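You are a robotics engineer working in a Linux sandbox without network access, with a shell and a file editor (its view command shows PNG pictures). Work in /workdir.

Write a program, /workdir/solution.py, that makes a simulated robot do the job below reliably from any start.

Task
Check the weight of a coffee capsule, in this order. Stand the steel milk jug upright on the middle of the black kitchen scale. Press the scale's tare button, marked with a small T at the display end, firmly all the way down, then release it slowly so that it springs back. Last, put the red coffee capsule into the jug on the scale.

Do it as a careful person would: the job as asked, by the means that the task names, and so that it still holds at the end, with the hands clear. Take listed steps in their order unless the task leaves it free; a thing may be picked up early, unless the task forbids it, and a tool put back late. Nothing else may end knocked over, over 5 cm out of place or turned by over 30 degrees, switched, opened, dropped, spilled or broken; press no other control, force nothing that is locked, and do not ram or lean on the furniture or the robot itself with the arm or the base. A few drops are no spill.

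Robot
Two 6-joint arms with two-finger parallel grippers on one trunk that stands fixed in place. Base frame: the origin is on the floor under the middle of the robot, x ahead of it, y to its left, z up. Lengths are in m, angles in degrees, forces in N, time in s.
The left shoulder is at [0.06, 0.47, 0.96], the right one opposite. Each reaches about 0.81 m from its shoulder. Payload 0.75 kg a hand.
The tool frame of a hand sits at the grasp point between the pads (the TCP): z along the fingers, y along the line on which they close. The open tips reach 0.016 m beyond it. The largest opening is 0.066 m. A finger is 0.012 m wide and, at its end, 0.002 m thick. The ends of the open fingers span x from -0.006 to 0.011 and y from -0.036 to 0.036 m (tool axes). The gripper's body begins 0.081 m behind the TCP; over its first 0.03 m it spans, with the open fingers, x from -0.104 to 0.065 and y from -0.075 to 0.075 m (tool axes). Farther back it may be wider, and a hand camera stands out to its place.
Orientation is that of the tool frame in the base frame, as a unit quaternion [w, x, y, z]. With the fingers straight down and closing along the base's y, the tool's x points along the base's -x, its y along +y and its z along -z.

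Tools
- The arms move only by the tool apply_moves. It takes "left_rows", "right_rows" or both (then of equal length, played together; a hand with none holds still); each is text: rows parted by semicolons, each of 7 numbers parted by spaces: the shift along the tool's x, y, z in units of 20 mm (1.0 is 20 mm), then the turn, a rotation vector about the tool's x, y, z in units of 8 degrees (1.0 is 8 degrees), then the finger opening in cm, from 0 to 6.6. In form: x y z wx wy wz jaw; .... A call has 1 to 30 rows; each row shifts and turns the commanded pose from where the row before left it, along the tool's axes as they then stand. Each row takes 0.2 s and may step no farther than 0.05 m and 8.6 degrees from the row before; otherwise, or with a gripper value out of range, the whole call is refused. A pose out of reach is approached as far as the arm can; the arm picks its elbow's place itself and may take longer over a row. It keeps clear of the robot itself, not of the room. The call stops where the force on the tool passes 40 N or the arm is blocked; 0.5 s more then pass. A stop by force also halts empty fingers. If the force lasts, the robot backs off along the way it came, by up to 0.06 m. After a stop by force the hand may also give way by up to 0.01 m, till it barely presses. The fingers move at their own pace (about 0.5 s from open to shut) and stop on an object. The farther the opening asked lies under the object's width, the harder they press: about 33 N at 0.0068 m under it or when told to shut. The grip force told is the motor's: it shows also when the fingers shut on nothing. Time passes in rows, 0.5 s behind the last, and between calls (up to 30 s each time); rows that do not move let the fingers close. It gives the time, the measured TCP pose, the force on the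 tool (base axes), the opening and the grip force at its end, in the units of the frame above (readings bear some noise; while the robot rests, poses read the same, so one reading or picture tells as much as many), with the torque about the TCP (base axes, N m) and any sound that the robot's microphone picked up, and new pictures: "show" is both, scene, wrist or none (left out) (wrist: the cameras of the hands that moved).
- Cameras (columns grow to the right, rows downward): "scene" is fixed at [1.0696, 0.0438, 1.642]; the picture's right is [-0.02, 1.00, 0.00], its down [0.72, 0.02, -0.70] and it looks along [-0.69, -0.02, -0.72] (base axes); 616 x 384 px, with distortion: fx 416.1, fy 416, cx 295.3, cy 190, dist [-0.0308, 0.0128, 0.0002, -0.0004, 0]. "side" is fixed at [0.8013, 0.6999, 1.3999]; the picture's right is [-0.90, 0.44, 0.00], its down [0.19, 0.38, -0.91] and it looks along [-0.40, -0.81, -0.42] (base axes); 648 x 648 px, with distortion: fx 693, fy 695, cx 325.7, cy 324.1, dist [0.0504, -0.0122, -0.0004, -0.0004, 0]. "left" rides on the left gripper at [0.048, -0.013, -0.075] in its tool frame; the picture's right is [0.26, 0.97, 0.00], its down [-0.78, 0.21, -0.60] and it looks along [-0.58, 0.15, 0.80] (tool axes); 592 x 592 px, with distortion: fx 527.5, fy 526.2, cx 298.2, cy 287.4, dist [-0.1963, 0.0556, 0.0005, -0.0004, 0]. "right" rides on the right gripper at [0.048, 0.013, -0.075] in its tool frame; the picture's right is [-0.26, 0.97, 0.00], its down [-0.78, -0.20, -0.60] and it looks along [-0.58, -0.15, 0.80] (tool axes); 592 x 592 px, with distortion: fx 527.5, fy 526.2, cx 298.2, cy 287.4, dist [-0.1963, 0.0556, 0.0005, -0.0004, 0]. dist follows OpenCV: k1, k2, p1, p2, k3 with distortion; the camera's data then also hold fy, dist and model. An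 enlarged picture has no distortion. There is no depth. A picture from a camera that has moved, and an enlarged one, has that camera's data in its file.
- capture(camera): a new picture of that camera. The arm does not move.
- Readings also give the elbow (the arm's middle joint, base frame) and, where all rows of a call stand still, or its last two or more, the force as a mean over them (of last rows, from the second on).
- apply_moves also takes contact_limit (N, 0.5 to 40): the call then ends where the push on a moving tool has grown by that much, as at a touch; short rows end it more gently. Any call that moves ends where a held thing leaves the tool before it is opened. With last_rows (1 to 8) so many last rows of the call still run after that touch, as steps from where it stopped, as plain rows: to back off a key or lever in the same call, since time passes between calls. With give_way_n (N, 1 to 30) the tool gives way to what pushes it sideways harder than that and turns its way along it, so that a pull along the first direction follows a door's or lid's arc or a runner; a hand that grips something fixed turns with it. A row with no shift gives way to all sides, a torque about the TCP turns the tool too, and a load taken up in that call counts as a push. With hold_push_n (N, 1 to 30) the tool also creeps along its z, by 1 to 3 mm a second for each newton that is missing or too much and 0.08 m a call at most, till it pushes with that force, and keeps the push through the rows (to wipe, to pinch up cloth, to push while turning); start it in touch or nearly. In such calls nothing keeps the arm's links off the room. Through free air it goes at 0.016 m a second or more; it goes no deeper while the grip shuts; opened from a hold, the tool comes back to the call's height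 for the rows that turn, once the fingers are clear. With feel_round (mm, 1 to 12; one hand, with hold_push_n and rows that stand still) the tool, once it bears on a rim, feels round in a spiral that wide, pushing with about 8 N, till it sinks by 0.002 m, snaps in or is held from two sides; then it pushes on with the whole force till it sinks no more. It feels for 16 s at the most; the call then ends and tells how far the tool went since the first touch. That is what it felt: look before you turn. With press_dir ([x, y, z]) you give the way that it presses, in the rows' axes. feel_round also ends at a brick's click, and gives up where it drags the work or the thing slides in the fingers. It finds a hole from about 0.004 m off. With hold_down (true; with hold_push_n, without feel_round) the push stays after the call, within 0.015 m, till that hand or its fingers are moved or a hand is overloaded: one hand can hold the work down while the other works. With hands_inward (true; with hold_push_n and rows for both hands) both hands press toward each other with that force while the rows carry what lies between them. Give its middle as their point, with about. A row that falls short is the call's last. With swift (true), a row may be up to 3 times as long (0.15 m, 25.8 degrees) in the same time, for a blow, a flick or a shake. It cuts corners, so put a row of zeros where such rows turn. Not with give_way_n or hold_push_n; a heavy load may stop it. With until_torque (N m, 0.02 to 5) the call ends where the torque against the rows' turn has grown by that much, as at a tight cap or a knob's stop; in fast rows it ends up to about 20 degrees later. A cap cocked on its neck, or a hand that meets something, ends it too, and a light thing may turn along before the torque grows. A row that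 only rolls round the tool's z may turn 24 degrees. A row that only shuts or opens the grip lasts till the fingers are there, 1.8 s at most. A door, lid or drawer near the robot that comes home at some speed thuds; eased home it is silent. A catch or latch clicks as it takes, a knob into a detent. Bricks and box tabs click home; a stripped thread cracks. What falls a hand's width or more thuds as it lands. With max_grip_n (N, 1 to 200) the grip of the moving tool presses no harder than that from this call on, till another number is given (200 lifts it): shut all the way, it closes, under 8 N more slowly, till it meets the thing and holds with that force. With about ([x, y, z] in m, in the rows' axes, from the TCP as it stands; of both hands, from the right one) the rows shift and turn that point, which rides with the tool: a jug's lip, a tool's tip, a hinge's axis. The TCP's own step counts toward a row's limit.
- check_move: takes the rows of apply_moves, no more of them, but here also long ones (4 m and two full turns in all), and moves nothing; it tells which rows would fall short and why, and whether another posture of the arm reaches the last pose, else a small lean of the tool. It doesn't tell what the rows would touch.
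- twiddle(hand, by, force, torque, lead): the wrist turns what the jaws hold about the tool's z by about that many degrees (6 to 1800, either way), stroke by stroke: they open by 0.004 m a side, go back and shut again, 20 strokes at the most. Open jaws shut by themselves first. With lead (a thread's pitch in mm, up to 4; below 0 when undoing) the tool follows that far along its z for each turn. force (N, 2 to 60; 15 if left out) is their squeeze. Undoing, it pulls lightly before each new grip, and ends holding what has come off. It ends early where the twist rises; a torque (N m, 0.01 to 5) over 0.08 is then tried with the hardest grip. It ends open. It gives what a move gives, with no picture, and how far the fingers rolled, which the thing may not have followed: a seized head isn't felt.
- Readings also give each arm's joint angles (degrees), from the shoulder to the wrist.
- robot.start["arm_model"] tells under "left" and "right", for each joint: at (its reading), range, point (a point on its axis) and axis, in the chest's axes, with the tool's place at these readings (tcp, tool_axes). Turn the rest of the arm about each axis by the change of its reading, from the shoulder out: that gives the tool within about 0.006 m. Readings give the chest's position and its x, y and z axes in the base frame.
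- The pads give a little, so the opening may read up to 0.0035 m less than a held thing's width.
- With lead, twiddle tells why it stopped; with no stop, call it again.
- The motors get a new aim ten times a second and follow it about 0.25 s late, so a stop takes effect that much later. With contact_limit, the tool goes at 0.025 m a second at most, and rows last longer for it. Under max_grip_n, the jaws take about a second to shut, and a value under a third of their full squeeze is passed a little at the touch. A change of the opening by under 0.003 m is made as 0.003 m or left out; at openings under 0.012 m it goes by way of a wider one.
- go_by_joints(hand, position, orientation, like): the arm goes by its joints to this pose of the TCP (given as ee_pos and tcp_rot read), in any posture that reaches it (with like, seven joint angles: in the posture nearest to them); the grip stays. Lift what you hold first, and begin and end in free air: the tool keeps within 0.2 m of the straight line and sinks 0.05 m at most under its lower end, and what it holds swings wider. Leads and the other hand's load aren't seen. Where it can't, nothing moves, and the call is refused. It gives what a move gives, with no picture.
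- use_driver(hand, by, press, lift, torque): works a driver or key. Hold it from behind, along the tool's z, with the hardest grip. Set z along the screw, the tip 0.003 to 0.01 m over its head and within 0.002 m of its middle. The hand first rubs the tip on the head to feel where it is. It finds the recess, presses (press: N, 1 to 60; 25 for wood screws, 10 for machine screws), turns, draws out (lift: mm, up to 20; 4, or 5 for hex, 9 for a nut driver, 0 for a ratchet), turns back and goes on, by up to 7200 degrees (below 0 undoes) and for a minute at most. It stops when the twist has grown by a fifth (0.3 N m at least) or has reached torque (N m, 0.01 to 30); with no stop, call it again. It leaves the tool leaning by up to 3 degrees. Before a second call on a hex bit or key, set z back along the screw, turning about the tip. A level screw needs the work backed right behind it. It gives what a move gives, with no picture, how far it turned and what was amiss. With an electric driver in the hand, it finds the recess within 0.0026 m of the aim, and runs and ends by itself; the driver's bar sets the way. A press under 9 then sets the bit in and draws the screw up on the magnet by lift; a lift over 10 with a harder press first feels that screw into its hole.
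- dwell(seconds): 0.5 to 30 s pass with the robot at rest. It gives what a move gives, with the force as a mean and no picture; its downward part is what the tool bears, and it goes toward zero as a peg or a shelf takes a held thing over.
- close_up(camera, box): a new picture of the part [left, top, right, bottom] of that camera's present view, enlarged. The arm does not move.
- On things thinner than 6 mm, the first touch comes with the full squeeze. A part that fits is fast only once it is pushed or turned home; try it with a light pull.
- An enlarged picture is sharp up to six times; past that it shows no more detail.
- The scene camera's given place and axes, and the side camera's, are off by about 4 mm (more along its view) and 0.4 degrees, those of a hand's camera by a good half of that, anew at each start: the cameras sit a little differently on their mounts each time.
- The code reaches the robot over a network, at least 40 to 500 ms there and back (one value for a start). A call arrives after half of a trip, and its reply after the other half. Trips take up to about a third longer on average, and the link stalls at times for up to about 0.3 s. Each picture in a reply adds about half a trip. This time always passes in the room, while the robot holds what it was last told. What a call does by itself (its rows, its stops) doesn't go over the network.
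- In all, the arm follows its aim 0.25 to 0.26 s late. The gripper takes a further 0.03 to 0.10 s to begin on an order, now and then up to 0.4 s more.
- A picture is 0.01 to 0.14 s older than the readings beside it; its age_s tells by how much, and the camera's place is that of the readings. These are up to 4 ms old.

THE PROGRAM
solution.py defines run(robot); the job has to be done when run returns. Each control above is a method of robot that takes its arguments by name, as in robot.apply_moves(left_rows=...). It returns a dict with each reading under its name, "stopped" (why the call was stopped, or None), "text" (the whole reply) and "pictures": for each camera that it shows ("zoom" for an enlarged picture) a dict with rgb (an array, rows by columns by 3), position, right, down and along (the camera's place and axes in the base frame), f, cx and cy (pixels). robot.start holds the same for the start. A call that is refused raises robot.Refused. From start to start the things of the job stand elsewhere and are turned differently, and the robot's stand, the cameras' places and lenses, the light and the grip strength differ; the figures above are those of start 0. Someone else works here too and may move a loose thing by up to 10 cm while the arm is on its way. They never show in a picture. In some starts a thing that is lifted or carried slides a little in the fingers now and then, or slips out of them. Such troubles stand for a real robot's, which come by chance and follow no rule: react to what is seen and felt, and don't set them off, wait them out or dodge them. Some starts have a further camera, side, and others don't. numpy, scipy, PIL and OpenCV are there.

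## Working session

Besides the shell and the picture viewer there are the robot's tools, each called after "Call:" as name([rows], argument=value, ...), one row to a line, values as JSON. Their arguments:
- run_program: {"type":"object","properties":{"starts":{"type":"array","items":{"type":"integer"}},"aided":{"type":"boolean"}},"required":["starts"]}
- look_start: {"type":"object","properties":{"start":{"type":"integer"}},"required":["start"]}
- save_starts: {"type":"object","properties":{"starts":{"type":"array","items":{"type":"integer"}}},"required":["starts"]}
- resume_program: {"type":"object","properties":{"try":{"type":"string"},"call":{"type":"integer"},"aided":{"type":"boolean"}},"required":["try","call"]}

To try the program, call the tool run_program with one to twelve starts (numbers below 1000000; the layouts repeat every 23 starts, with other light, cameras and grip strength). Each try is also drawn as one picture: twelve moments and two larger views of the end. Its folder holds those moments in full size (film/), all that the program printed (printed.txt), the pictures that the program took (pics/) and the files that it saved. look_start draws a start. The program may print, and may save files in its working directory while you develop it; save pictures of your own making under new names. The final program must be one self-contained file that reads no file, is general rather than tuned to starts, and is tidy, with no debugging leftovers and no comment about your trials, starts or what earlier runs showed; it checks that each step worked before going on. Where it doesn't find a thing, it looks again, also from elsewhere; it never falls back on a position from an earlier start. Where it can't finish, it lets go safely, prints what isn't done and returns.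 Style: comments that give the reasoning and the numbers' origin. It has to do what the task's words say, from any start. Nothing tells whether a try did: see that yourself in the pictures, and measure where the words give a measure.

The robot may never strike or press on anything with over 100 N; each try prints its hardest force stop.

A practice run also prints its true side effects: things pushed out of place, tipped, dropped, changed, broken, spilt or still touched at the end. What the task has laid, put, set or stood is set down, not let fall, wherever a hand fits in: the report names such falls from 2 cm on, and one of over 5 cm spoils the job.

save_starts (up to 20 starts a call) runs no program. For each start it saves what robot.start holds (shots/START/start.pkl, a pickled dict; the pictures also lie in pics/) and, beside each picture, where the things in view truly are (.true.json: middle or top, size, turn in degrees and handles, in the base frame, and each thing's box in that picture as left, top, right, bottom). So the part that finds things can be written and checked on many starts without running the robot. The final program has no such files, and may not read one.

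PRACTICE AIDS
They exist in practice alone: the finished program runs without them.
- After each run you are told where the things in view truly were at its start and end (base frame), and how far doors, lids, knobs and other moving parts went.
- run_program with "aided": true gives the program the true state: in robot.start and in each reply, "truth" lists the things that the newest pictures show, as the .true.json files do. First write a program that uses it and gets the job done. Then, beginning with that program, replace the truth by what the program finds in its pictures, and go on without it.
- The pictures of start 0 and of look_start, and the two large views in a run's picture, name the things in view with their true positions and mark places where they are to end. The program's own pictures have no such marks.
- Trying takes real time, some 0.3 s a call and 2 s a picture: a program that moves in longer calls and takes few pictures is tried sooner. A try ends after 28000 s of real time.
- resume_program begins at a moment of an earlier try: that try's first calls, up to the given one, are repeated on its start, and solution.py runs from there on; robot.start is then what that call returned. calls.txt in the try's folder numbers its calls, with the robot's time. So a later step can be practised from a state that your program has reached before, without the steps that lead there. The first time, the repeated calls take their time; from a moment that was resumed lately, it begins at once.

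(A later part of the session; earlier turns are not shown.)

```bash
cd /workdir && cat src/50_station.py src/55_looker.py src/60_planner.py
```

```text
# ---------------------------------------------------------------- keeping clear

def hand_points(opening):
    """Points on the hand's surface, in tool axes: fingers, the bar that they slide on, the
    housings that stand out to either side of it, and the wrist."""
    back = np.r_[np.arange(0, 0.033, 0.004), 0.05, 0.07]
    fingers = [finger_corners(opening, side, back).reshape(-1, 3) for side in (1, -1)]
    body = [(x, y, z) for x in (-0.035, 0, 0.035) for y in np.linspace(-0.075, 0.075, 7)
            for z in (-0.081, -0.111)]
    body += [(x, y, z) for y in (-0.024, 0.024) for x, z in (
        (0.056, -0.069), (0.068, -0.085), (-0.07, -0.083), (-0.104, -0.096), (-0.104, -0.12),
        (0.04, -0.15), (-0.04, -0.15), (0.04, -0.2), (-0.04, -0.2))]
    return np.concatenate(fingers + [body])


def box_gap(points, middle, half):
    """Distance from a box; below 0 inside it."""
    over = abs(points - middle) - half
    return norm(np.maximum(over, 0)) + np.minimum(over.max(axis=-1), 0)


def drum_gap(points, radius, height):
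    """Distance from an upright cylinder on the origin; below 0 inside it."""
    return box_gap(np.stack([norm(points[..., :2]), points[..., Z]], axis=-1), 0, (radius, height))


def thing_gap(name, points):
    """Distance from a thing, for points in its own frame."""
    if name == "scale":
        return box_gap(points, 0, (*SCALE_HALF, BUTTON[Z]))
    if name == "capsule":
        return drum_gap(points, CAPSULE_CUP[0, 0], CAPSULE_CUP[-1, 1])
    # Handle and spout count as a slab 2 cm thick, too thick to pass between the hand's points.
    return np.minimum(drum_gap(points, JUG_FOOT, JUG_HEIGHT),
                      box_gap(points, (0.013, 0, 0.06), (0.061, 0.01, 0.03)))


class FreeMap:
    """Where the worktop has been seen to be bare. All else counts as low clutter."""

    CLUTTER_HEIGHT = 0.022                  # a saucer's
    CELL, CORNER, SIZE = 0.003, np.array([0.1, -0.75]), (270, 500)      # all that the arms reach

    def __init__(self):
        self.cells = np.moveaxis(np.indices(self.SIZE), 0, -1) * self.CELL + self.CORNER
        self.bare = np.zeros(self.SIZE, np.uint8)
        self.room = np.zeros(self.SIZE)     # how far each cell is from one that is not bare

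    def mark(self, bare):
        self.bare |= bare
        self.room = self.CELL * cv2.distanceTransform(self.bare, cv2.DIST_L2, 5)

    def add(self, view, wood, camera, table):
        """A cell is bare if the sight lines through the space over it all end on `wood`."""
        bare = np.ones(self.SIZE, np.uint8)
        for height in table + np.linspace(0, self.CLUTTER_HEIGHT, 3):
            points = place(np.linalg.inv(camera), np.insert(self.cells, Z, height, axis=-1))
            bare &= sample(view.visible * wood, view.project(points)) > 0.5
        # Each view is trimmed by what it may be off, or two together could wipe out a thin spoon.
        doubt = 0.003 if view.camera in SHOULDER else 0.009
        self.mark(self.CELL * cv2.distanceTransform(bare, cv2.DIST_L2, 5) > doubt)

    def gap(self, points, table):
        cells = np.clip(np.round((points[..., :2] - self.CORNER) / self.CELL), 0,
                        np.subtract(self.SIZE, 1)).astype(int)
        return np.maximum(self.room[cells[..., X], cells[..., Y]],
                          points[..., Z] - table - self.CLUTTER_HEIGHT)


# ---------------------------------------------------------------- moving among the things

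class Mover:
    """Moves the hands to true poses, as the belief has them."""

    # Hands travel this high over the table, so that a held capsule passes 2 cm over the jug.
    TRAVEL_HEIGHT = SCALE_TOP + JUG_HEIGHT + 0.045

    def __init__(self, robot):
        self.robot, self.belief, self.free = robot, Belief(), FreeMap()
        self.arms = {side: Arm(robot, side) for side in SHOULDER}
        self.busy = None                    # the arm that is out of its parking place

    def where(self, arm):
        return self.belief.tool(arm.side, arm.joints)

    def gap(self, points, ignore=()):
        """How far these points are from clutter and from the things known."""
        gaps = [thing_gap(name, place(np.linalg.inv(self.belief.thing(name)), points))
                for name in self.belief.found if name not in ignore]
        if "clutter" not in ignore:
            gaps.append(self.free.gap(points, self.belief.table))
        return np.min([np.full(points.shape[:-1], np.inf), *gaps], axis=0)

    def clearance(self, arm, tools, opening, ignore=()):
        """The least gap of a hand at these poses, and of its forearm, a rod 7 cm thick."""
        waist, rise, bend = np.moveaxis(inverse(arm.side, tools)[..., :3], -1, 0)
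        elbow = (shift(*SHOULDER[arm.side]) @ turn(Z, waist) @ turn(Y, -rise) @ shift(UPPER_ARM)
                 @ turn(Y, bend))
        forearm = place(elbow, np.outer(np.linspace(0, FOREARM, 7), (1, 0, 0)))
        return np.minimum(self.gap(place(tools, hand_points(opening)), ignore).min(axis=-1),
                          self.gap(forearm, ignore).min(axis=-1) - 0.035)

    def height(self, tools, opening):
        """How high the lowest point of a hand is over the table."""
        return place(tools, hand_points(opening))[..., Z].min(axis=-1) - self.belief.table

    # Up and down is done by the shoulder alone. That works at any reach, where going straight
    # up would run out of arm, and the other joints' friction keeps them where they are.

    def lifted(self, arm, tools, height):
        joints = self.belief.joints(arm.side, tools)
        joints[..., RISE] += height / norm((tools @ TIPS)[..., :2, 3] - SHOULDER[arm.side][:2])
        return self.belief.tool(arm.side, joints)

    def raised(self, arm, joints):
        """These joint angles with the upper arm raised till the hand is at travel height."""
        options = joints + np.outer(np.arange(0, 50) * DEG, np.eye(6)[RISE])
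        heights = self.height(self.belief.tool(arm.side, options), arm.jaw)
        return options[np.argmax(heights > self.TRAVEL_HEIGHT)]

    def follow(self, arm, path, pace, learn=True):
        path = np.array(path)
        if leeway(path).min() < min(-3 * DEG, leeway(arm.joints) - DEG):
            raise Trouble(f"the {arm.side} arm cannot reach that far")
        if self.busy is not arm:
            self.park()
            self.busy = arm
        for _ in range(3):
            stopped = arm.follow(path, pace, learn)
            if not stopped:
                return
            # With the elbow nearly straight, the joints' friction alone can read as 40 N.
            if "force" not in stopped or arm.joints[BEND] > 40 * DEG:
                break
            path = path[norm(path - arm.joints).argmin():]
        raise Trouble(f"the {arm.side} arm {stopped}")

    def swing(self, arm, tool, pace=0.012, learn=True):
        """A short move with each joint turning evenly. Nothing is to be learnt about friction
        from a move that ends against something."""
        self.follow(arm, [self.belief.joints(arm.side, tool)], pace, learn)

    def rise(self, arm):
        self.follow(arm, [self.raised(arm, arm.joints)], 0.025)

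    def travel(self, arm, tool):
        """Takes a hand to a pose: directly if that way is clear, else over the top. While the
        jug's place is not known, no low way counts as clear."""
        goal = self.belief.joints(arm.side, tool)
        way = self.belief.tool(arm.side, np.linspace(arm.joints, goal, 20))
        gaps = np.minimum(self.clearance(arm, way, arm.jaw), self.height(way, arm.jaw))
        if "jug" in self.belief.found and gaps.min() > min(0.05, gaps[[0, -1]].min() - 0.002):
            self.follow(arm, [goal], 0.035)
        else:
            count = int(abs(goal - arm.joints).max() / (15 * DEG)) + 3
            top = [self.raised(arm, joints) for joints in np.linspace(arm.joints, goal, count)]
            self.follow(arm, top + [goal], 0.04)

    def straight(self, arm, tool, pace=0.012):
        """Moves the fingertips on a straight line, at `pace` metres a row."""
        start, end = self.where(arm) @ TIPS, tool @ TIPS
        step = step_between(start, end)
        count = int(max(norm(step[:3]) / pace, norm(step[3:]) / (5 * DEG))) + 1
        poses = np.array([start @ from_step(step * (k + 1) / count) for k in range(count)])
        self.follow(arm, self.belief.joints(arm.side, poses @ np.linalg.inv(TIPS)), 0.04)

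    def settle(self, arm, tool):
        """Goes straight to a pose and corrects what friction leaves. A correction may itself
        overshoot by some millimetres, so each further one needs a larger miss to be worth it."""
        learnt = arm.lead_range.copy()
        for enough in 0.002, 0.003, 0.004, 0.005:
            self.straight(arm, tool)
            miss = norm((tool @ TIPS - self.where(arm) @ TIPS)[:3, 3])
            if not enough < miss < 0.014:   # friction and load leave about a centimetre at most
                break
        if miss > 0.007:
            arm.lead_range = learnt
            raise Trouble(f"something holds the {arm.side} hand back")

    def parking(self, arm):
        """Ahead of its shoulder and high, where a hand is out of the way and out of sight."""
        return hand_at(SHOULDER[arm.side] + (0.24, 0, 0.19), 0, 0)

    def park(self):
        if self.busy:
            self.travel(self.busy, self.parking(self.busy))
            self.busy = None


# ---------------------------------------------------------------- looking for the things

class Looker(Mover):
    """Keeps the belief up to date with the fixed cameras and the hands' cameras."""

    # From this far a thing's outline fits between the open fingers in a hand's picture.
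    VIEW_DISTANCE = {"scale": 0.33, "jug": 0.21, "capsule": 0.18}
    WORKTOP, WORKTOP_SPAN = np.array([0.5, 0.0]), 0.5       # a square round all that the arms reach

    def __init__(self, robot):
        super().__init__(robot)
        self.fixed_views = {camera: View(camera, robot.start["pictures"][camera])
                            for camera in ("scene", "side") if camera in robot.start["pictures"]}
        self.fingers_seen = set()
        self.refuted = []                   # names and places where a close look showed nothing
        self.lost_at = {}                   # where the hand was when a thing left it

    def hand_view(self, arm):
        """A picture from a hand's camera, with its fingers and what they hold blanked out."""
        view = View(arm.side, self.robot.capture(camera=arm.side)["pictures"][arm.side])
        view.mount, view.tool = arm.mount, view.pose @ np.linalg.inv(arm.mount)
        if arm.side not in self.fingers_seen and self.belief.see_fingers(view, arm.opening):
            self.fingers_seen.add(arm.side)
        tool = np.linalg.inv(view.mount @ from_step(self.belief[f"{arm.side} camera"]))
        for side in 1, -1:
            corners = finger_corners(arm.opening, side, np.linspace(0, 0.06, 7)).reshape(-1, 3)
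            view.hide(place(tool, corners), 5 if arm.side in self.fingers_seen else 20)
        if arm.jaw == 0:                    # a ball round the capsule, however it sits
            ball = rings([(0.015, -0.024), (0.023, -0.007), (0.015, 0.01)])
            view.hide(place(tool @ TIPS, ball), 5)
        self.belief.drift(arm.side)
        return view

    def fixed_view(self, camera):
        return View(camera, self.robot.capture(camera=camera)["pictures"][camera])

    def close_up(self, camera, point, span):
        """An enlarged picture of `span` metres round a point, with the busy hand blanked out.
        None if the camera does not cover that point."""
        whole = self.fixed_views[camera]
        to_camera = np.linalg.inv(self.belief.camera(whole))
        seen = place(to_camera, point[None])[0]
        pixel, radius = whole.project(seen) - View.PAD, whole.focal * span / norm(seen)
        size = np.array(whole.visible.shape[::-1]) - 2 * View.PAD
        if np.any(pixel < 0) or np.any(pixel > size):
            return None
        box = np.clip([pixel - radius, pixel + radius], 0, size).astype(int).ravel().tolist()
        view = View(camera, self.robot.close_up(camera=camera, box=box)["pictures"]["zoom"])
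        if self.busy:
            hand = hand_points(self.busy.opening)
            for part in hand[:, Z] > -0.04, hand[:, Z] < -0.03:     # the fingers and the body
                view.hide(place(to_camera @ self.where(self.busy), hand[part]), 8)
        return view

    def middle(self, name):
        return self.belief.thing(name)[:3, 3] + (0, 0, OUTLINE_HEIGHT[name])

    def past_jug(self, view):
        """The view without what the jug covers; its steel shows other things where they are not."""
        view = copy.copy(view)
        if "jug" in self.belief.found:
            body = rings([(JUG_FOOT + 0.004, 0), (JUG_FOOT + 0.004, JUG_HEIGHT)])
            view.hide(place(self.belief.in_view(view, "jug"), body), 3)
        return view

    def see(self, view, name, centre, span=0.15):
        """By default as far round as someone may have moved a thing, and half as much again."""
        if view is None:
            return None
        return self.belief.see(view if name == "jug" else self.past_jug(view), name, centre, span)

    def map_clutter(self, view):
        wood = np.float32(view.wood > 0.28)
        if "capsule" in self.belief.found:      # known by its shape, so not clutter
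            body = rings(np.r_[CAPSULE_FLANGE, CAPSULE_CUP] + (0.002, 0))
            body = place(self.belief.in_view(view, "capsule"), body)
            wood = np.maximum(wood, view.cover(body, 2))
        self.free.add(self.past_jug(view), wood, self.belief.camera(view), self.belief.table)
        if "jug" in self.belief.found:          # nor is there any under it and its handle's reach
            self.free.mark(norm(self.free.cells - self.belief["jug"][:2]) < JUG_FOOT + 0.022)

    def viewpoints(self, arm, point, distance):
        """Hand poses from which the camera sees a point between and ahead of the fingertips,
        the steepest view first, and last those that the jug would block."""
        heading, lean = combinations(np.arange(-60, 61, 15), np.arange(-15, 46, 5))
        tools = hand_at((0, 0, 0), bearing(point - SHOULDER[arm.side]) + heading, lean)
        cameras = tools @ arm.mount
        sight = cameras[:, :3, :3] @ np.array([0, -0.18, 1]) / np.hypot(0.18, 1)
        tools[:, :3, 3] += point - distance * sight - cameras[:, :3, 3]
        joints = self.belief.joints(arm.side, tools)
        good = (leeway(joints) > 3 * DEG) & (self.clearance(arm, tools, WIDE_OPEN) > 0.025)
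        past = self.gap(point - np.linspace(0.03, distance)[:, None, None] * sight, ["clutter"])
        order = np.argsort(abs(lean) + 0.3 * abs(heading) + 3 * (past.min(axis=0) < 0.005)
                           + np.maximum(40 * DEG - joints[:, BEND], 0))
        return tools[order[good[order]]]

    def look_from(self, arm, tool):
        self.travel(arm, tool)
< truncated lines 290-371 >
...d(name) and name != "scale":
            del self.belief.found[name]
            raise Trouble(f"the {name} is no longer in front of the hand")

    def read_display(self, arm):
        """Reads the scale's display; from other sides as well, if glare hides it."""
        point = place(self.belief.thing("scale"), np.array([[*DISPLAY, SCALE_TOP]]))[0]
        tools = self.viewpoints(arm, point, 0.22)
        for tool in tools[::len(tools) // 3 + 1]:
            view = self.look_from(arm, tool)
            self.see(view, "scale", self.middle("scale"))
            reading = view.read_display(self.belief.in_view(view, "scale"))
            if reading:
                return reading
        return None


# ---------------------------------------------------------------- choosing hands and grasps

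APPROACH = 0.05                             # hands line up this far back along their fingers
LIFT = 0.055                                # clears the scale even if the jug slides 3 cm down
# The fingers come in about 1.5 cm off each side of the jug's wall, and 1 cm off the capsule's cup.
OPENING = {"jug": 0.036, "capsule": 0.046}
PUSH_OPENING = 0.056                        # the tips then meet the jug 45 degrees to each side
# Leaning adds reach; past 50 degrees the hand's camera would come down on the worktop.
LEANS = np.arange(0, 51, 5)


def jug_grasps():
    """Hand poses in the jug's frame, their leans and their costs.

    The jug is too wide for the hand, so its wall is pinched, clear of handle and spout. Held
    so, it stays upright if the grip falters; held by the handle, it would swing and tip over.
    The hand leans along the wall, with the covered part of the pads centred on it. That part
    grows longer with the lean and the wall is curved, so a leaning hand goes in less deep."""
    azimuth, heading, lean = combinations(np.outer((1, -1), np.arange(50, 131, 10)).ravel(),
                                          (90, -90), LEANS)
    tips = np.stack(np.broadcast_arrays(JUG_RIM - 0.001, 0.008 * np.tan(lean) * np.sign(heading),
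                                        JUG_HEIGHT - 0.023 + 0.009 * lean), axis=-1)
    return turn(Z, azimuth) @ hand_at(tips, heading, lean), lean, 0.3 * np.cos(azimuth) ** 2


def capsule_grasps(lying):
    """The same for the capsule: by its cup, with the tips 1 cm up, clear of the flange.
    On its side it is best taken across its axis, else along it."""
    heading, lean = combinations(np.arange(0, 360, 10), LEANS)
    costs = lying * (0.5 * np.sin(heading) ** 2 + 1.5 * np.sin(2 * heading) ** 2)
    return hand_at((0, 0, 0.015), heading, lean) @ shift(z=0.006), lean, costs


def lean_cost(name, lean):
    """Past 30 degrees the pads only wedge on the jug's curved wall, and it twists in them."""
    return 0.7 * lean + (name == "jug") * np.maximum(lean / (10 * DEG) - 3, 0) ** 2


class Planner(Looker):
    """Weighs the ways to do a step. A cost of 1 is a slight drawback, 4 a real risk."""

    RELAY_COST, PUSH_COST, WORST_COST = 2.0, 5.0, 14.0
    YAWS = np.arange(0, 360, 15) * DEG

    def __init__(self, robot):
        super().__init__(robot)
        self.failed_poses = []              # from which a grasp or a release has not come off

    def pan(self):
        return self.belief.thing("scale") @ shift(*PAN)

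    def worker(self):
        """The arm that works at the scale: the one whose shoulder is nearer."""
        return min(self.arms.values(), key=lambda arm: norm(self.pan()[:3, 3] - SHOULDER[arm.side]))

    def strain(self, arm, tools):
        """The cost of reaching these poses and of lining up behind them. A stretched arm is
        less exact and reads much friction, so an elbow bend of 30 degrees costs 1."""
        joints = self.belief.joints(arm.side, np.stack([tools, tools @ shift(z=-APPROACH)]))
        spare = leeway(joints)
        cost = np.maximum(3 - joints[..., BEND] / (15 * DEG), 0) ** 2
        return np.where(spare > 0, cost + np.maximum(1 - spare / (10 * DEG), 0), np.inf).max(axis=0)

    def crowding(self, arm, tools, opening, ignore):
        """The cost of what is near a hand that comes to these poses and leaves them:
        1 for a gap of 1 cm, 4 for a touch, and 1 more for each millimetre of overlap."""
        lined_up = tools @ shift(z=-APPROACH)
        stages = np.stack([tools, tools @ shift(z=-APPROACH / 2), lined_up,
                           self.lifted(arm, tools, LIFT), self.lifted(arm, lined_up, LIFT)])
        gap = self.clearance(arm, stages, opening, ignore).min(axis=0)
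        return np.maximum(2 - gap / 0.01, 0) ** 2 + np.maximum(-gap / 0.001, 0)

    def repetition(self, tools):
        """The cost of trying a pose again: 1 for each failure within about 25 degrees of it."""
        return sum(norm(place(tools - failed, hand_points(0))).max(axis=-1) < 0.08
                   for failed in self.failed_poses)

    def pick_costs(self, arm, name, ways):
        tools = self.belief.thing(name) @ ways
        costs = self.strain(arm, tools) + self.repetition(tools)
        costs += 0.4 * (arm is not self.busy)       # no idle change of arms
        near = np.isfinite(costs)
        if near.any():
            costs[near] += self.crowding(arm, tools[near], OPENING[name], [name])
        return costs

    def best_carry(self, arm, name, ways, costs, goals, goal_costs):
        """The cheapest pair of a grasp and a place to set the thing down with it."""
        chosen = np.flatnonzero(costs <= costs.min() + 5)
        turning = abs(wrap(bearing(goals[:, :3, X]) - self.belief[name][2]))
        totals = (costs[chosen, None] + self.strain(arm, goals @ ways[chosen, None])
                  + goal_costs + turning / (600 * DEG))
        # Crowding is slow to reckon, so only the best are tested for it.
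        way, goal = np.unravel_index(np.argsort(totals, axis=None)[:300], totals.shape)
        grasps = ways[chosen[way]]
        totals = totals[way, goal] + self.crowding(arm, goals[goal] @ grasps, OPENING[name], [name])
        best = totals.argmin()
        return totals[best], arm, grasps[best], goals[goal[best]]

    def pan_goals(self, short):
        """The jug's poses on the pan, or `short` of its middle toward the working arm, and
        their costs. The foot stays on the glass and off the display, and the handle should
        not stand in the way to the button."""
        scale = self.belief.thing("scale")
        toward = place(np.linalg.inv(scale), SHOULDER[self.worker().side][None])[0, :2] - PAN[:2]
        room = np.array([-DISPLAY[X] - DISPLAY_HALF[X], SCALE_HALF[Y]]) - JUG_FOOT - 0.005
        spot = np.clip(PAN[:2] + short * toward / norm(toward), -room, room)
        off_button = abs(wrap(self.YAWS - bearing(BUTTON - PAN)))
        return (scale @ shift(*spot, SCALE_TOP) @ turn(Z, self.YAWS),
                np.maximum(1 - off_button / (70 * DEG), 0) + self.PUSH_COST * (short > 0))

    def relay_goals(self, arm, name):
        """Poses on bare worktop where this arm can leave a thing and the working arm can take
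        it over, with their costs."""
        worker, (x, y) = self.worker(), np.mgrid[0.2:0.75:0.015, -0.5:0.5:0.015].reshape(2, -1)
        radius, grip = (JUG_FOOT, 0.07) if name == "jug" else (CAPSULE_FLANGE[0, 0], 0.01)
        spots = np.c_[x, y, np.full(len(x), self.belief.table)]
        room = self.gap(spots, [name]) - radius
        spots, room = spots[room > 0.012], room[room > 0.012]

        def reaching(arm):
            heading = bearing(spots - SHOULDER[arm.side])
            return np.min([self.strain(arm, hand_at(spots + (0, 0, grip), heading, lean))
                           + lean_cost(name, lean) for lean in LEANS * DEG], axis=0)

        way = norm(spots - self.belief.thing(name)[:3, 3]) + norm(self.pan()[:3, 3] - spots)
        costs = (self.RELAY_COST + reaching(worker) + np.maximum(2 - room / 0.02, 0) ** 2
                 + (way - way.min(initial=1)) / 0.3)
        best = np.argsort(costs + reaching(arm))[:12]
        # With handle and spout in line with the working arm, the wall is free on both sides.
        askance = self.YAWS - bearing(spots[best] - SHOULDER[worker.side])[:, None]
        return ((shift(*spots[best].T)[:, None] @ turn(Z, self.YAWS)).reshape(-1, 4, 4),
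                (costs[best, None] + 0.3 * np.sin(askance) ** 2).ravel())

    def plan(self, name, arms, aside):
        """The next move of a thing by one of these arms: its cost, the arm, the grasp, and the
        pose to set it down at, which is None for the jug's inside. If the working arm cannot
        well take the thing and bring it there in one go, or if it is to go `aside`, it is put
        where that arm can take it. If the pan is far, the jug is set on the scale short of it,
        to be pushed the rest of the way."""
        worker = self.worker()
        ways, leans, costs = (jug_grasps() if name == "jug" else
                              capsule_grasps(self.belief.found[name] is lying_capsule_outline))
        picks = {arm: costs + lean_cost(name, leans) + self.pick_costs(arm, name, ways)
                 for arm in arms}
        direct = picks[worker] if worker in picks and not aside else np.array([np.inf])
        options = [(direct.min(), worker, ways[direct.argmin()], None)]
        for arm, pick in picks.items():
            if pick.min() + self.RELAY_COST < direct.min():
                goals, goal_costs = self.relay_goals(arm, name)
                if len(goals):
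                    options.append(self.best_carry(arm, name, ways, pick, goals, goal_costs))
        if name == "jug" and direct.min() == min(option[0] for option in options) < np.inf:
            options = [self.best_carry(worker, name, ways, direct, *self.pan_goals(short))
                       for short in ([0.0] if self.belief.on_scale("jug") else [0.0, 0.035, 0.06])]
        return min(options, key=lambda option: option[0])

    def plan_carry(self, arm, grasp, goal, height):
        """The hand's poses that take the jug to `height` over `goal`, upright and low. The hand
        turns the way that its roll joint allows. The wrist goes straight, which keeps it in
        reach, but for a detour that keeps the jug over bare worktop: falling on the scale's edge
        or a saucer it would tip, and it would shoot the capsule away."""
        start = self.where(arm) @ np.linalg.inv(grasp)
        start = shift(*start[:2, 3], goal[Z, 3]) @ turn(Z, bearing(start[:3, X]))
        wrists = np.array([start, goal]) @ grasp @ shift(z=-HAND_LENGTH)
        waist = bearing(wrists[:, :3, 3] - SHOULDER[arm.side])
        yaw = np.diff(waist + wrap(bearing(-wrists[:, :3, X]) - waist))[0]
        way = (goal - start)[:3, 3]
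        part = np.linspace(0, 1, int(max(abs(yaw) / (6 * DEG), norm(way) / 0.02)) + 2)
        path = turn(Z, part * yaw) @ wrists[0]
        path[:, :3, 3] = np.linspace(*wrists[:, :3, 3], len(part))
        # A detour is a bow and an S, in parts of the way's length; the first is none at all.
        sizes = np.array([0, 1, -1, 2, -2, 3, -3, 4, -4, 5, -5])
        bow, ess = np.reshape(np.meshgrid(0.08 * sizes, 0.04 * sizes), (2, -1, 1))
        aside = bow * np.sin(np.pi * part) + ess * np.sin(2 * np.pi * part)
        tools = shift(aside * way[Y], -aside * way[X]) @ path @ shift(z=HAND_LENGTH)
        below = (tools @ np.linalg.inv(grasp))[..., :3, 3]
        below[..., Z] = self.belief.table
        # What lies within 2 cm of the foot counts as under it, and the capsule counts most.
        gaps = self.gap(below), self.gap(below, ["scale", "clutter"])
        anything, capsule = np.clip(1 - (np.array(gaps) - JUG_FOOT) / 0.02, 0, 1)
        risk = (0.3 + anything + 5 * capsule) * norm(np.gradient(below, axis=1)) / 0.02
        tools = self.lifted(arm, tools, height)
        return tools[np.argmin(risk.sum(axis=1) + self.strain(arm, tools).max(axis=1))]

    def plan_push(self, arm):
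        """The first and last pose of a push of the jug to the pan's middle; None if there is no
        easy one. The open fingertips cradle it, which centres it between them. They bear on it
        25 mm up, where it cannot tip, and come down behind the reach of its handle."""
        jug, pan = self.belief.thing("jug")[:3, 3], self.pan()[:3, 3]
        # The tips' upper corners lead their middle by 5 mm; the arm gives by 3 mm as it pushes.
        cradle = np.sqrt(JUG_FOOT ** 2 - (PUSH_OPENING / 2) ** 2) + 0.005 - 0.003
        behind = np.array([[-HANDLE[:, 0].max() - 0.02, 0, 0.025], [-cradle, 0, 0.025]])
        tools = (shift(*np.transpose([jug, pan])) @ turn(Z, bearing(pan - jug))
                 @ hand_at(behind, 0, 45 * DEG))
        crowding = self.crowding(arm, tools, PUSH_OPENING, ["jug"])
        return tools if self.strain(arm, tools).max() + crowding.max() < 4 else None

    def plan_press(self, arm):
        """The pose, in the scale's frame, with the shut fingertips' lowest edge on the button."""
        scale = self.belief.thing("scale")
        button = place(scale, BUTTON[None])[0]
        heading, lean, roll = combinations(np.arange(-45, 46, 15), np.arange(10, 51, 5),
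                                           np.arange(-60, 61, 20))
        tools = hand_at(button, bearing(button - SHOULDER[arm.side]) + heading, lean, roll)
        corners = place(tools, np.concatenate([finger_corners(0, side, 0) for side in (1, -1)]))
        # The corners within about a millimetre of the lowest one touch as well.
        lowest = np.exp((button[Z] - corners[..., Z:]) / 0.001)
        tools[:, :3, 3] += button - (corners * lowest).sum(axis=1) / lowest.sum(axis=1)
        costs = (self.strain(arm, tools) + lean + 0.5 * abs(roll) + 0.2 * abs(heading)
                 + self.crowding(arm, tools, 0.03, ["scale", "clutter"]))
        if costs.min() > self.WORST_COST:
            raise Trouble("the hand has no safe way to the tare button")
        return np.linalg.inv(scale) @ tools[costs.argmin()]

    def plan_drop(self, arm, opening):
        """The pose with the capsule as deep in the jug as the fingers go at this opening.
        They widen too fast to reach the bottom."""
        mouth = self.middle("jug")
        heading, lean = combinations(np.arange(-30, 31, 15), np.arange(0, 66, 5))
        tools = hand_at(mouth, bearing(mouth - SHOULDER[arm.side]) + heading, lean) @ shift(z=0.007)
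        points = place(tools, hand_points(opening)) - mouth
        # All that comes within 6 mm of the wall, or over the handle, stays 4 mm over the rim.
        radius = norm(points[..., :2])
        over_jug = (radius > JUG_RIM - 0.006) & (radius < HANDLE[:, 0].max() + 0.015)
        depth = np.where(over_jug, points[..., Z], np.inf).min(axis=1) - 0.004
        tools[:, Z, 3] -= depth
        costs = self.strain(arm, tools) + self.repetition(tools) - depth / 0.02 + 0.2 * abs(heading)
        if costs.min() > self.WORST_COST:
            raise Trouble("the hand cannot reach into the jug")
        return tools[costs.argmin()]
```

```bash
cd /workdir && cat src/70_job.py
```

```text
# ---------------------------------------------------------------- the job

class Job(Planner):
    # The squeeze: all there is for the steel jug, little for the thin capsule.
    SQUEEZE = {"jug": 200, "capsule": 8}
    # What the opening reads on the jug's wall, and on the capsule's cup or flange.
    HELD_WIDTH = {"jug": (0.0012, 0.011), "capsule": (0.017, 0.040)}
    # How well a thing's place is known after it has been set down: it may have slid in the grip.
    SET_DOWN = (0.008, 0.008, 10 * DEG, 0, 0, 0)

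    def __init__(self, robot):
        super().__init__(robot)
        self.corrected = self.tared = self.loaded = self.clearing = False

    def holds(self, arm, name):
        least, most = self.HELD_WIDTH[name]
        return arm.jaw == 0 and least < arm.opening < most

    def check_hold(self, arm, name):
        if not self.holds(arm, name):
            raise Trouble(f"the {name} is not in the fingers")

    def let_go(self, arm, name):
        arm.set_jaw(OPENING[name])
        self.straight(arm, self.where(arm) @ shift(z=-APPROACH))

    def grasp(self, arm, name, grasp):
        self.travel(arm, self.belief.thing(name) @ grasp @ shift(z=-APPROACH))
        self.confirm(arm, name)
        arm.set_jaw(OPENING[name])
        tool = self.belief.thing(name) @ grasp
        self.failed_poses.append(tool)      # till it has proved good
        self.settle(arm, tool)
        arm.set_jaw(0, self.SQUEEZE[name])
        if not self.holds(arm, name):
            self.let_go(arm, name)
            self.belief.put(name, self.belief[name][:4], self.SET_DOWN, self.belief.found[name])
            raise Trouble(f"the fingers missed the {name}")
        self.failed_poses.pop()

    def set_down(self, arm, name, grasp, goal):
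        """Brings a held thing to stand at `goal`; the fingers still hold it."""
        tool, height = goal @ grasp, SCALE_TOP * (goal[Z, 3] > self.belief.table + SCALE_TOP / 2)
        if name == "jug":
            # Pinched at one side, it hangs askew by 4 degrees: its foot comes down 4.5 mm
            # toward that side, and 3 mm farther along the hand's heading.
            tool[:2, 3] += 0.0035 * tool[:2, X] - 0.0045 * (tool @ TIPS - goal)[:2, 3] / JUG_RIM
            path = self.plan_carry(arm, grasp, goal, LIFT - height)
            self.follow(arm, self.belief.joints(arm.side, path), 0.035)
        else:
            self.travel(arm, self.lifted(arm, tool, LIFT))
        self.check_hold(arm, name)
        self.swing(arm, self.lifted(arm, tool, 0.015))
        # Aiming 5 mm too low makes sure of the touch; the soft arm presses with some 4 N.
        self.swing(arm, self.lifted(arm, tool, -0.005), 0.004, learn=False)
        spot = [*goal[:2, 3], bearing(goal[:3, X]), height]
        self.belief.put(name, spot, self.SET_DOWN, OUTLINE[name])
        if height:
            self.check_unmoved("scale")

    def put_into_jug(self, arm):
        opening = arm.opening + 0.008       # the pads give by up to 3.5 mm; the rest frees it
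        tool = self.plan_drop(arm, opening)
        self.rise(arm)
        self.travel(arm, self.lifted(arm, tool, 0.06))
        # Just clear of the rim, the hand's camera still sees two fifths of it past the capsule.
        self.swing(arm, self.lifted(arm, tool, 0.035))
        self.check_hold(arm, "capsule")
        over_mouth = shift(*-self.middle("jug")) @ tool
        self.failed_poses.append(tool)
        self.confirm(arm, "jug")
        self.settle(arm, shift(*self.middle("jug")) @ over_mouth)
        self.failed_poses.pop()
        arm.set_jaw(opening)
        self.rise(arm)

    def move(self, name, aside=False):
        """Moves a thing one stage on. What has become of it, the next step's looks will tell."""
        self.park()
        self.free = FreeMap()
        for camera in self.fixed_views:
            self.map_clutter(self.fixed_view(camera))
        # The close looks may show that the other arm does better. That one then keeps the task.
        arm = self.plan(name, self.arms.values(), aside)[1]
        for last_choice in False, True:
            if arm is self.worker() and not aside:
                self.inspect(arm, "scale" if name == "jug" else "jug")
                if name == "capsule" and not self.jug_centred():
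                    return
            self.inspect(arm, name)
            arms = [arm] if last_choice else self.arms.values()
            cost, best_arm, grasp, goal = self.plan(name, arms, aside)
            if best_arm is arm:
                break
            arm = best_arm
        if cost > self.WORST_COST:
            raise Trouble(f"neither hand has a safe way to move the {name}")
        self.grasp(arm, name, grasp)
        origin = self.belief.thing(name)
        del self.belief.found[name]
        try:
            self.swing(arm, self.lifted(arm, origin @ grasp, LIFT))
            self.check_hold(arm, name)
            if goal is None:
                self.put_into_jug(arm)
            else:
                self.set_down(arm, name, grasp, goal)
                self.let_go(arm, name)
        except Trouble:
            self.belief.found.pop(name, None)
            self.lost_at[name] = arm, self.where(arm)[:2, 3]
            if self.holds(arm, name):       # where it came from, there is room and the arm reaches
                self.swing(arm, self.lifted(arm, self.where(arm), 0.03))
                self.set_down(arm, name, grasp, origin)
                self.let_go(arm, name)
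            raise

    def push_jug(self):
        """Slides a jug that stands on the scale to the middle. Tells whether it could."""
        arm = self.worker()
        tools = self.plan_push(arm) if self.belief.on_scale("jug") else None
        if tools is None:
            return False
        self.travel(arm, self.lifted(arm, tools[0], LIFT))
        self.check_unmoved("jug")
        arm.set_jaw(PUSH_OPENING)
        self.settle(arm, tools[0])
        self.straight(arm, tools[1], 0.006)
        spot = [*self.pan()[:2, 3], self.belief["jug"][2], SCALE_TOP]
        self.belief.put("jug", spot, self.SET_DOWN, jug_outline)
        arm.set_jaw(WIDE_OPEN)
        self.straight(arm, tools[0])
        return True

    def jug_offset(self):
        return norm((self.belief.thing("jug") - self.pan())[:2, 3])

    def jug_centred(self):
        """Within 12 mm of the pan's middle. Once it has been corrected or the scale tared,
        up to 2 cm, half the radius of its foot, is not worth the risk of another touch."""
        allowed = 0.02 if self.corrected or self.tared else 0.012
        return self.belief.on_scale("jug") and self.jug_offset() < allowed

    def tare(self):
        arm = self.worker()
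        press = self.plan_press(arm)
        self.travel(arm, self.lifted(arm, self.belief.thing("scale") @ press, LIFT))
        self.confirm(arm, "scale")
        arm.set_jaw(0)
        tool = self.belief.thing("scale") @ press
        self.settle(arm, self.lifted(arm, tool, 0.008))
        # Some 6 N take the button down to its stop, 2 mm deep, where it clicks; twice that is firm.
        # Friction may eat up part of the push, so if no click comes, half as much again is tried.
        touch, arm.heard = self.belief.joints(arm.side, tool), ""
        self.follow(arm, [touch, pushing_down(arm.side, touch, 12)], 0.003, learn=False)
        if "click" not in arm.heard:
            self.follow(arm, [pushing_down(arm.side, touch, 18)], 0.003, learn=False)
        clicked = "click" in arm.heard
        self.swing(arm, self.lifted(arm, tool, 0.008), 0.001, learn=False)      # 5 mm a second
        self.rise(arm)
        if not clicked:
            del self.belief.found["scale"]  # to be sought afresh
            raise Trouble("the tare button did not click")
        if self.read_display(arm) == "weight":
            raise Trouble("the display has not gone to zero")
        self.tared = True

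    def capsule_in_jug(self):
        """The jug's wall can hide the capsule from every camera. So it counts as inside
        when the display has left zero and it is not seen lying anywhere else."""
        arm = self.worker()
        if self.read_display(arm) == "zero":
            return False
        view = self.inspect(arm, "jug")
        return not (self.see(view, "capsule", self.middle("jug")) or self.survey("capsule"))

    def capsule_in_the_way(self):
        """Whether it has fallen on the scale and would be tared away with the jug, or lies
        within a hand's width of the jug with no room for a good grasp."""
        if not self.tared:
            return self.belief.on_scale("capsule")
        return (norm((self.belief.thing("capsule") - self.pan())[:2, 3]) < JUG_FOOT + 0.09
                and self.plan("capsule", self.arms.values(), False)[0] > 9)

    def clear_scale(self):
        """Sets the jug aside, and then the capsule, to begin anew."""
        name = "jug" if self.belief.on_scale("jug") else "capsule"
        self.clearing, self.tared = True, False
        self.move(name, aside=True)
        self.clearing = name == "jug"

    def step(self):
        """Does the next thing that is due. Tells whether the job is done."""
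        for name in "scale", "jug":
            if name not in self.belief.found:
                self.find(name)
        if "capsule" not in self.belief.found and not self.loaded:
            self.loaded = self.tared and self.capsule_in_jug()
            if not self.loaded:
                self.find("capsule")
        if self.loaded and self.jug_centred():
            return True
        if self.jug_offset() < SCALE_HALF[Y] and not (self.tared and self.jug_centred()):
            self.inspect(self.worker(), "jug")
            self.inspect(self.worker(), "scale")
        centred = self.jug_centred()
        if not centred:
            self.corrected = self.belief.on_scale("jug")
            self.tared = self.loaded        # an empty jug that is set anew is tared anew
        if not self.loaded and (self.clearing or self.capsule_in_the_way()):
            self.clear_scale()
        elif not centred:
            if not self.push_jug():
                self.move("jug")
        elif not self.tared:
            self.tare()
        elif not self.loaded:
            self.move("capsule")
        return False

    def back_off(self):
        """Lets go of anything still held, low over the worktop, and lifts the hand clear."""
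        arm = self.busy
        if arm:
            for name in self.HELD_WIDTH:
                if self.holds(arm, name):
                    low = 0.068 if name == "jug" else 0.01      # the tips' height in a grasp
                    drop = (self.where(arm) @ TIPS)[Z, 3] - self.belief.table - low
                    self.swing(arm, self.lifted(arm, self.where(arm), -drop), 0.006, learn=False)
                    self.let_go(arm, name)
            self.rise(arm)

    def not_done(self):
        standing = {"scale", "jug"} <= self.belief.found.keys() and self.jug_centred()
        steps = {"the jug is not on the middle of the scale": standing,
                 "the scale is not tared": self.tared, "the capsule is not in the jug": self.loaded}
        return [text for text, done in steps.items() if not done]

    def work(self):
        for arm in self.arms.values():
            arm.go_by_joints(self.parking(arm))
        # The job takes four to six steps; the rest is for troubles, but not one over and over.
        troubles = []
        for _ in range(40):
            try:
                self.back_off()
                if self.step():
                    break
            except (Trouble, self.robot.Refused) as trouble:
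                print(f"Trouble: {trouble}.")
                troubles.append(str(trouble))
                if troubles.count(str(trouble)) == 6:
                    break


def run(robot):
    job = Job(robot)
    job.work()
    try:
        job.back_off()
        job.park()
    except (Trouble, robot.Refused) as trouble:
        print(f"The hand could not be parked: {trouble}.")
    missing = job.not_done()
    print("Not done: " + "; ".join(missing) + "." if missing else "Done.")
```

```bash
cd /workdir && sed -n '/def look_from/,/def read_display/p' src/55_looker.py; sed -n '268,292p' src/30_vision.py; cat dev/mkreplay.py; cat dev/dbg.py; cat dev/beside.py; sed -n 1,14p dev/ed1.py; cat dev/sum.sh dev/s2.sh
```

```text
    def look_from(self, arm, tool):
        self.travel(arm, tool)
        if arm.jaw < WIDE_OPEN:
            arm.set_jaw(WIDE_OPEN)
        return self.hand_view(arm)

    def survey(self, name):
        """Seeks a thing all over the worktop with the fixed cameras. Tells whether it showed."""
        self.park()
        for camera in self.fixed_views:
            view = self.past_jug(self.fixed_view(camera))
            spots = self.belief.candidates(view, name, self.WORKTOP, self.WORKTOP_SPAN, 5)
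            for x, y, _, height in spots:
                point = np.array([x, y, self.belief.table + height + OUTLINE_HEIGHT[name]])
                if any(name == other and norm(point[:2] - at) < 0.03 for other, at in self.refuted):
                    continue
                span = self.VIEW_DISTANCE[name] / 2
                if self.see(self.close_up(camera, point, span), name, point, 0.05):
                    return True
        return False

    def find(self, name):
        """Seeks a thing with the fixed cameras, then with the hands': first where it was lost,
        then all over. Each view from 0.38 m covers about 0.3 m of the worktop."""
        if self.survey(name):
            return
        looks = [self.lost_at.pop(name)] if name in self.lost_at else []
        for arm in self.arms.values():
            looks += [(arm, (x, y * np.sign(SHOULDER[arm.side][Y]))) for x, y in (
                (0.45, 0.0), (0.38, 0.15), (0.58, 0.15), (0.62, 0.4), (0.4, 0.4))]
        for arm, spot in looks:
            point = np.r_[spot, self.belief.table]
            for tool in self.viewpoints(arm, point, 0.38)[:1]:
                if self.see(self.look_from(arm, tool), name, point, 0.25):
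                    return
        self.refuted.clear()                # it may only have been hidden from the close look
        raise Trouble(f"the {name} is nowhere to be seen")

    def inspect(self, arm, name):
        """Looks at a thing from close by, till it is seen where it was believed to be.
        If it does not show, looks from farther off. Gives the last view."""
        farther = False
        for attempt in range(6):
            point = self.middle(name)
            # The scale's near end looms large, so the aim is 3 cm to that side of its middle.
            toward = (SHOULDER[arm.side] - point) * (1, 1, 0)
            aim = point + (name == "scale") * 0.03 * toward / norm(toward)
            tools = self.viewpoints(arm, aim, self.VIEW_DISTANCE[name] + 0.12 * farther)
            if len(tools) == 0:
                break
            # The fingers must have shown before a grasp. Against black they don't: try elsewhere.
            choice = 0 if arm.side in self.fingers_seen else 5 * attempt % len(tools)
            view = self.look_from(arm, tools[choice])
            seen = self.see(view, name, point)
            fingers_done = arm.side in self.fingers_seen or name == "scale" or attempt > 2
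            if seen == "there" and fingers_done and not farther:
                self.map_clutter(view)
                return view
            if seen is None and farther:
                break
            farther = seen is None
        self.refuted.append((name, point[:2]))
        del self.belief.found[name]
        raise Trouble(f"the hand's camera does not find the {name} where it was thought to be")

    def check_unmoved(self, name):
        """A check by the scene camera, for when the hand's own has no view. It is good to some
        millimetres across its line of sight, so only a shift of 12 mm changes the belief.
        Tells whether the thing showed; the arm may hide it."""
        before, point = copy.deepcopy(self.belief), self.middle(name)
        seen = self.see(self.close_up("scene", point, 0.2), name, point)
        sight = point - self.fixed_views["scene"].pose[:3, 3]
        if norm(np.cross(self.middle(name) - point, sight)) > 0.012 * norm(sight):
            raise Trouble(f"the {name} has been moved")
        self.belief = before
        return seen is not None

    def confirm(self, arm, name):
        """The last look before a touch or a release, from where the hand has lined up. The scale
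        is too large to show from there, but any other thing that no camera finds has gone."""
        seen = self.see(self.hand_view(arm), name, self.middle(name))
        if seen == "moved":
            raise Trouble(f"the {name} has been moved")
        if seen is None and not self.check_unmoved(name) and name != "scale":
            del self.belief.found[name]
            raise Trouble(f"the {name} is no longer in front of the hand")

    def read_display(self, arm):
        yaws = np.arange(0, 360, 5 if name == "scale" else 10) * DEG
        scores = np.zeros((len(yaws), size, size), np.float32)
        for cue, points, _, outward in OUTLINE[name](np.array([0, 0, 1.0])):
            cells = np.int32(np.round(place(turn(Z, yaws), points[::2]) / cell)) + rim
            outs = place(turn(Z, yaws), (outward / norm(outward)[:, None])[::2]).tolist()
            for score, spots, directions in zip(scores, cells, outs):
                for (column, row, _), (x, y, _) in zip(spots, directions):
                    at = np.s_[row:row + size, column:column + size]
                    wood, dark = (x * way[X][at] + y * way[Y][at] for way in (to_wood, to_dark))
                    if cue == "rim":
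                        score += np.maximum(np.maximum(wood, 0.6 * abs(dark)), glint[at])
                    elif cue == "handle":
                        score += np.maximum(wood, 0.8 * dark)
                    else:
                        score += dark if cue == "to dark" else wood
        best = scores.max(axis=0)
        if name == "jug":                   # unlike a saucer or a cup, it is not white inside
            best *= cv2.blur(sample(self.white, pixels), (21, 21))[inner] < 0.6
        return grid[inner], best, yaws[scores.argmax(axis=0)]

    def read_display(self, scale):
        """What a scale at this pose shows: "zero", "weight", or None if it can't be read."""
        cell = 0.0003
        right, up = np.meshgrid(np.arange(-0.027, 0.027, cell), np.arange(0.0105, -0.0105, -cell))
        pixels = self.project(place(scale, np.stack(np.broadcast_arrays(
import pickle,sys
d=pickle.load(open(f'runs/{sys.argv[1]}/log.pkl','rb')); a,b,F=int(sys.argv[2]),int(sys.argv[3]),float(sys.argv[4])
calls=[(n,dict(kw)) for n,kw,rep in d['log'][a:b+1]]
for n,kw in calls:
    if 'max_grip_n' in kw: kw['max_grip_n']=F
open('solution.py','w').write(f'''CALLS={calls!r}
def run(robot):
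    for n,kw in CALLS+[('dwell',dict(seconds=1))]:
        r=getattr(robot,n)(**kw)
        print(n,r['clock'],r.get('stopped'),r['left_ee_pos'],r['left_opening'],r['left_gripper_force'],[(t['centre'],t['tilt']) for t in r.get('truth',[]) if 'caps' in t['name']])
''')


# ================= development only
import pickle as _pickle, time
np.set_printoptions(linewidth=200, suppress=True, precision=1)
DBG = open('debug.txt', 'w'); LOG = []; SEES = []; SPY = []
def say(*a): print(*a, file=DBG, flush=True)
def truth_of(things):
    out = {}
    for t in things:
        y = t.get('yaw', 0) * DEG
        if t['name'] == 'milk pitcher': out['jug'] = np.r_[np.array(t['centre'][:2]) - .0175 * np.array([np.cos(y), np.sin(y)]), y]; out['jugzt'] = (t['centre'][2], t['tilt'])
        if t['name'] == 'coffee capsule': out['capsule'] = np.r_[t['centre'][:2], 0]; out['capzt'] = (t['centre'][2], t['tilt'])
        if t['name'] == 'kitchen scale pan': y += np.pi / 2; out['scale'] = np.r_[np.array(t['top'][:2]) - .018 * np.array([np.cos(y), np.sin(y)]), y]
        if 'tare' in t['name']: out['button'] = t['now']
    return out
class Spy:
    def __init__(s, r):
        s.r = r; s.start = r.start; s.Refused = r.Refused; s.truth = truth_of(r.start.get('truth', [])); s.clock = 0; s.last = r.start; LOG.append(('start', {}, r.start))
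    def __getattr__(s, n):
        def call(**kw):
            try: rep = getattr(s.r, n)(**kw)
            except s.Refused as e: say('  REFUSED', n, e); raise
            s.truth.update(truth_of(rep.get('truth', []))); s.clock = rep.get('clock', s.clock)
            if 'left_ee_pos' in rep: s.last = rep
            LOG.append((n, kw, rep))
            if rep.get('stopped'): say('  STOP', len(LOG) - 1, rep['stopped'])
            if rep.get('heard'): say('  SOUND', len(LOG) - 1, rep['heard'])
            return rep
        return call
_follow = Arm.follow
def follow(s, path, *a, **k):
    r = _follow(s, path, *a, **k); g = forward(s.side, path[-1])
    say(f'  #{len(LOG)-1} t{s.robot.clock:.0f} {s.side} to', np.round((g @ TIPS)[:3, 3] * 1000), 'miss', (s.tool @ TIPS - g @ TIPS)[:3, 3] * 1000, 'bend', round(s.joints[2] / DEG), 'open', round(s.opening * 1000, 1), 'F', s.robot.last[s.side + '_ft_force'])
    return r
Arm.follow = follow
FITS = []; _fit = View.fit
def fit(s, *a):
    r = _fit(s, *a); FITS.append(f'{r[2]:.2f}/{r[3]:.1f}'); return r
View.fit = fit
def _dump(b):
    d = copy.deepcopy(b).__dict__; d['found'] = {k: v.__name__ for k, v in d['found'].items()}; return d
_see = Belief.see
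def see(s, view, name, centre, span):
    FITS.clear(); old = s[name].copy(); pre = copy.deepcopy(s); r = _see(s, view, name, centre, span)
    t = SPY[0].truth.get(name); e = None
    if t is not None: e = (s[name][:3] - t); e = np.array([e[0] * 1000, e[1] * 1000, wrap(e[2]) / DEG])
    ch = s[name] - old
    say(f' #{len(LOG)-1} SEE {view.camera} {name} {r}', ' '.join(FITS[:3]) + (f' ..{len(FITS)} max {max(FITS)}' if len(FITS) > 3 else ''), (s.found[name].__name__[:5] + f' z{s[name][3]*1000:.0f} tilt{norm(s[name][4:])/DEG:.0f}' if r == 'moved' else ''), 'chg', np.array([ch[0] * 1000, ch[1] * 1000, wrap(ch[2]) / DEG]), 'err', e, SPY[0].truth.get(name[:3] + 'zt', ''), 'table', round(s.table * 1000, 1))
    SEES.append(dict(call=len(LOG) - 1, name=name, centre=centre, span=span, pre=_dump(pre), post=_dump(s), ok=r, camera=view.camera,
                     mount=getattr(view, 'mount', None), visible=np.packbits(view.visible > .5), truth=dict(SPY[0].truth)))
    return r
Belief.see = see
def traced(cls, name, show):
    old = getattr(cls, name)
    def new(s, *a, **k):
        try: r = old(s, *a, **k)
        except Trouble as e:
            if name == 'step': say('TROUBLE', e)
            raise
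        text = show(s, a, r)
        if text is not None: say(name.upper(), f'#{len(LOG)-1}', text)
        return r
    setattr(cls, name, new)
def _desc(s, arm, tool):
    q = s.belief.joints(arm.side, tool); return 'lean%.0f bend%.0f roll%.0f' % (np.arccos(-tool[2, 2]) / DEG, q[2] / DEG, q[5] / DEG)
traced(Job, 'step', lambda s, a, r: None)
traced(Job, 'plan', lambda s, a, r: f"{a[0]} c{r[0]:.1f} {r[1].side} {_desc(s, r[1], s.belief.thing(a[0]) @ r[2])} gap {1000 * s.clearance(r[1], s.belief.thing(a[0]) @ r[2], OPENING[a[0]], [a[0]]):.0f} -> " + ('jug' if r[3] is None else f"{r[3][:3, 3] * 1000} yaw {bearing(r[3][:3, 0]) / DEG:.0f}") if np.isfinite(r[0]) else 'none')
traced(Job, 'plan_press', lambda s, a, r: _desc(s, a[0], s.belief.thing('scale') @ r))
traced(Job, 'plan_drop', lambda s, a, r: _desc(s, a[0], r))
traced(Job, 'plan_push', lambda s, a, r: f"{r is not None} off {(s.belief.thing('jug') - s.pan())[:2, 3] * 1000} alpha {wrap(s.belief['jug'][2] - bearing((s.belief.thing('jug') - s.pan())[:3, 3])) / DEG:.0f}")
_tare = Job.tare
def tare(s):
    t = SPY[0].truth
    say('TARE off', (s.belief.thing('jug') - s.pan())[:2, 3] * 1000, 'true', (t['jug'][:2] - t['scale'][:2] - .018 * np.array([np.cos(t['scale'][2]), np.sin(t['scale'][2])])) * 1000 if 'jug' in t and 'scale' in t else ''); _tare(s)
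Job.tare = tare
traced(Belief, 'see_fingers', lambda s, a, r: f"{a[0].camera} {r} {s[a[0].camera + ' camera'][:3] * 1000}")
traced(Job, 'grasp', lambda s, a, r: f"{a[1]} opening {a[0].opening * 1000:.1f}")
traced(View, 'read_display', lambda s, a, r: str(r))
_run = run
def run(robot):
    robot = Spy(robot); SPY.append(robot)
    try: _run(robot)
    except Exception:
        import traceback; print(traceback.format_exc())
    say('END clock', robot.clock, 'calls', len(LOG))
    _pickle.dump(dict(log=LOG, sees=SEES), open('log.pkl', 'wb'))
def _carry(s, a, r):
    b = (r @ np.linalg.inv(a[1]))[:, :3, 3].copy(); b[:, 2] = s.belief.table; d = b[-1] - b[0]
    off = np.cross(d / norm(d), b - b[0])[:, 2] * 1000
    return f"n{len(r)} aside {off.min():.0f}..{off.max():.0f} capsule gap {1000 * (s.gap(b, ['scale', 'clutter']).min() - JUG_FOOT):.0f} bend {(s.belief.joints(a[0].side, r)[:, 2] / DEG).min():.0f}"
traced(Job, 'plan_carry', _carry)
traced(Job, 'clear_scale', lambda s, a, r: '')


# ================= development only: let the capsule go beside the jug once
_put = Job.put_into_jug; DROPPED = []
def put_into_jug(s, arm):
    if DROPPED: return _put(s, arm)
    DROPPED.append(1)
    rng = np.random.default_rng(int(s.robot.start['pictures']['scene']['rgb'].sum()))
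    tool = s.plan_drop(arm, arm.opening + .008); s.rise(arm)
    out = bearing(s.pan()[:3, 3] - SHOULDER[arm.side]); a = out + rng.uniform(-150, 150) * DEG; r = rng.uniform(.06, .075)
    t = s.lifted(arm, shift(r * np.cos(a), r * np.sin(a), 0) @ tool, .035)
    print('DROP at', round((a - out) / DEG), round(r * 1000))
    s.travel(arm, s.lifted(arm, t, .03)); s.swing(arm, t)
    arm.set_jaw(arm.opening + .012); s.rise(arm)
Job.put_into_jug = put_into_jug
import re
def sub(f, a, b):
    s=open('src/'+f).read(); assert s.count(a)==1,(f,a,s.count(a)); open('src/'+f,'w').write(s.replace(a,b))

# ---- clearance
sub('50_station.py','''    return np.minimum(drum_gap(points, JUG_FOOT, JUG_HEIGHT),       # with handle and spout
                      box_gap(points, (0.013, 0, 0.06), (0.061, HANDLE_RADIUS, 0.03)))
''','''    # Handle and spout count as a slab 2 cm thick, too thick to pass between the hand's points.
    return np.minimum(drum_gap(points, JUG_FOOT, JUG_HEIGHT),
                      box_gap(points, (0.013, 0, 0.06), (0.061, 0.01, 0.03)))
''')
sub('50_station.py','''        """Takes a hand to a pose: directly if that way is clear, else over the top."""
''','''        """Takes a hand to a pose: directly if that way is clear, else over the top. While the
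        jug's place is not known, no low way counts as clear."""
#!/bin/bash
# usage: sum.sh prefix
cd /workdir; for d in $(ls -d runs/$1_* | sort -t t -k3 -n); do echo "== $d $(tail -1 $d/printed.txt) $(grep END $d/debug.txt)"; grep -E "TROUBLE|TARE|PLAN_PUSH|STOP|REFUSED|SOUND.*(thud|crack)" $d/debug.txt | cut -c1-150; done
#!/bin/bash
cd /workdir; for d in $(ls -d runs/$1_* | sort -t t -k3 -n); do echo "== $d $(tail -1 $d/printed.txt)"; grep -E "PLAN_CARRY|TARE|CLEAR_SC|PLAN_PUSH" $d/debug.txt | cut -c1-110; grep -A8 PLAN_DROP $d/debug.txt | grep -E "PLAN_DROP|SEE.*jug" | cut -c1-130; done
```

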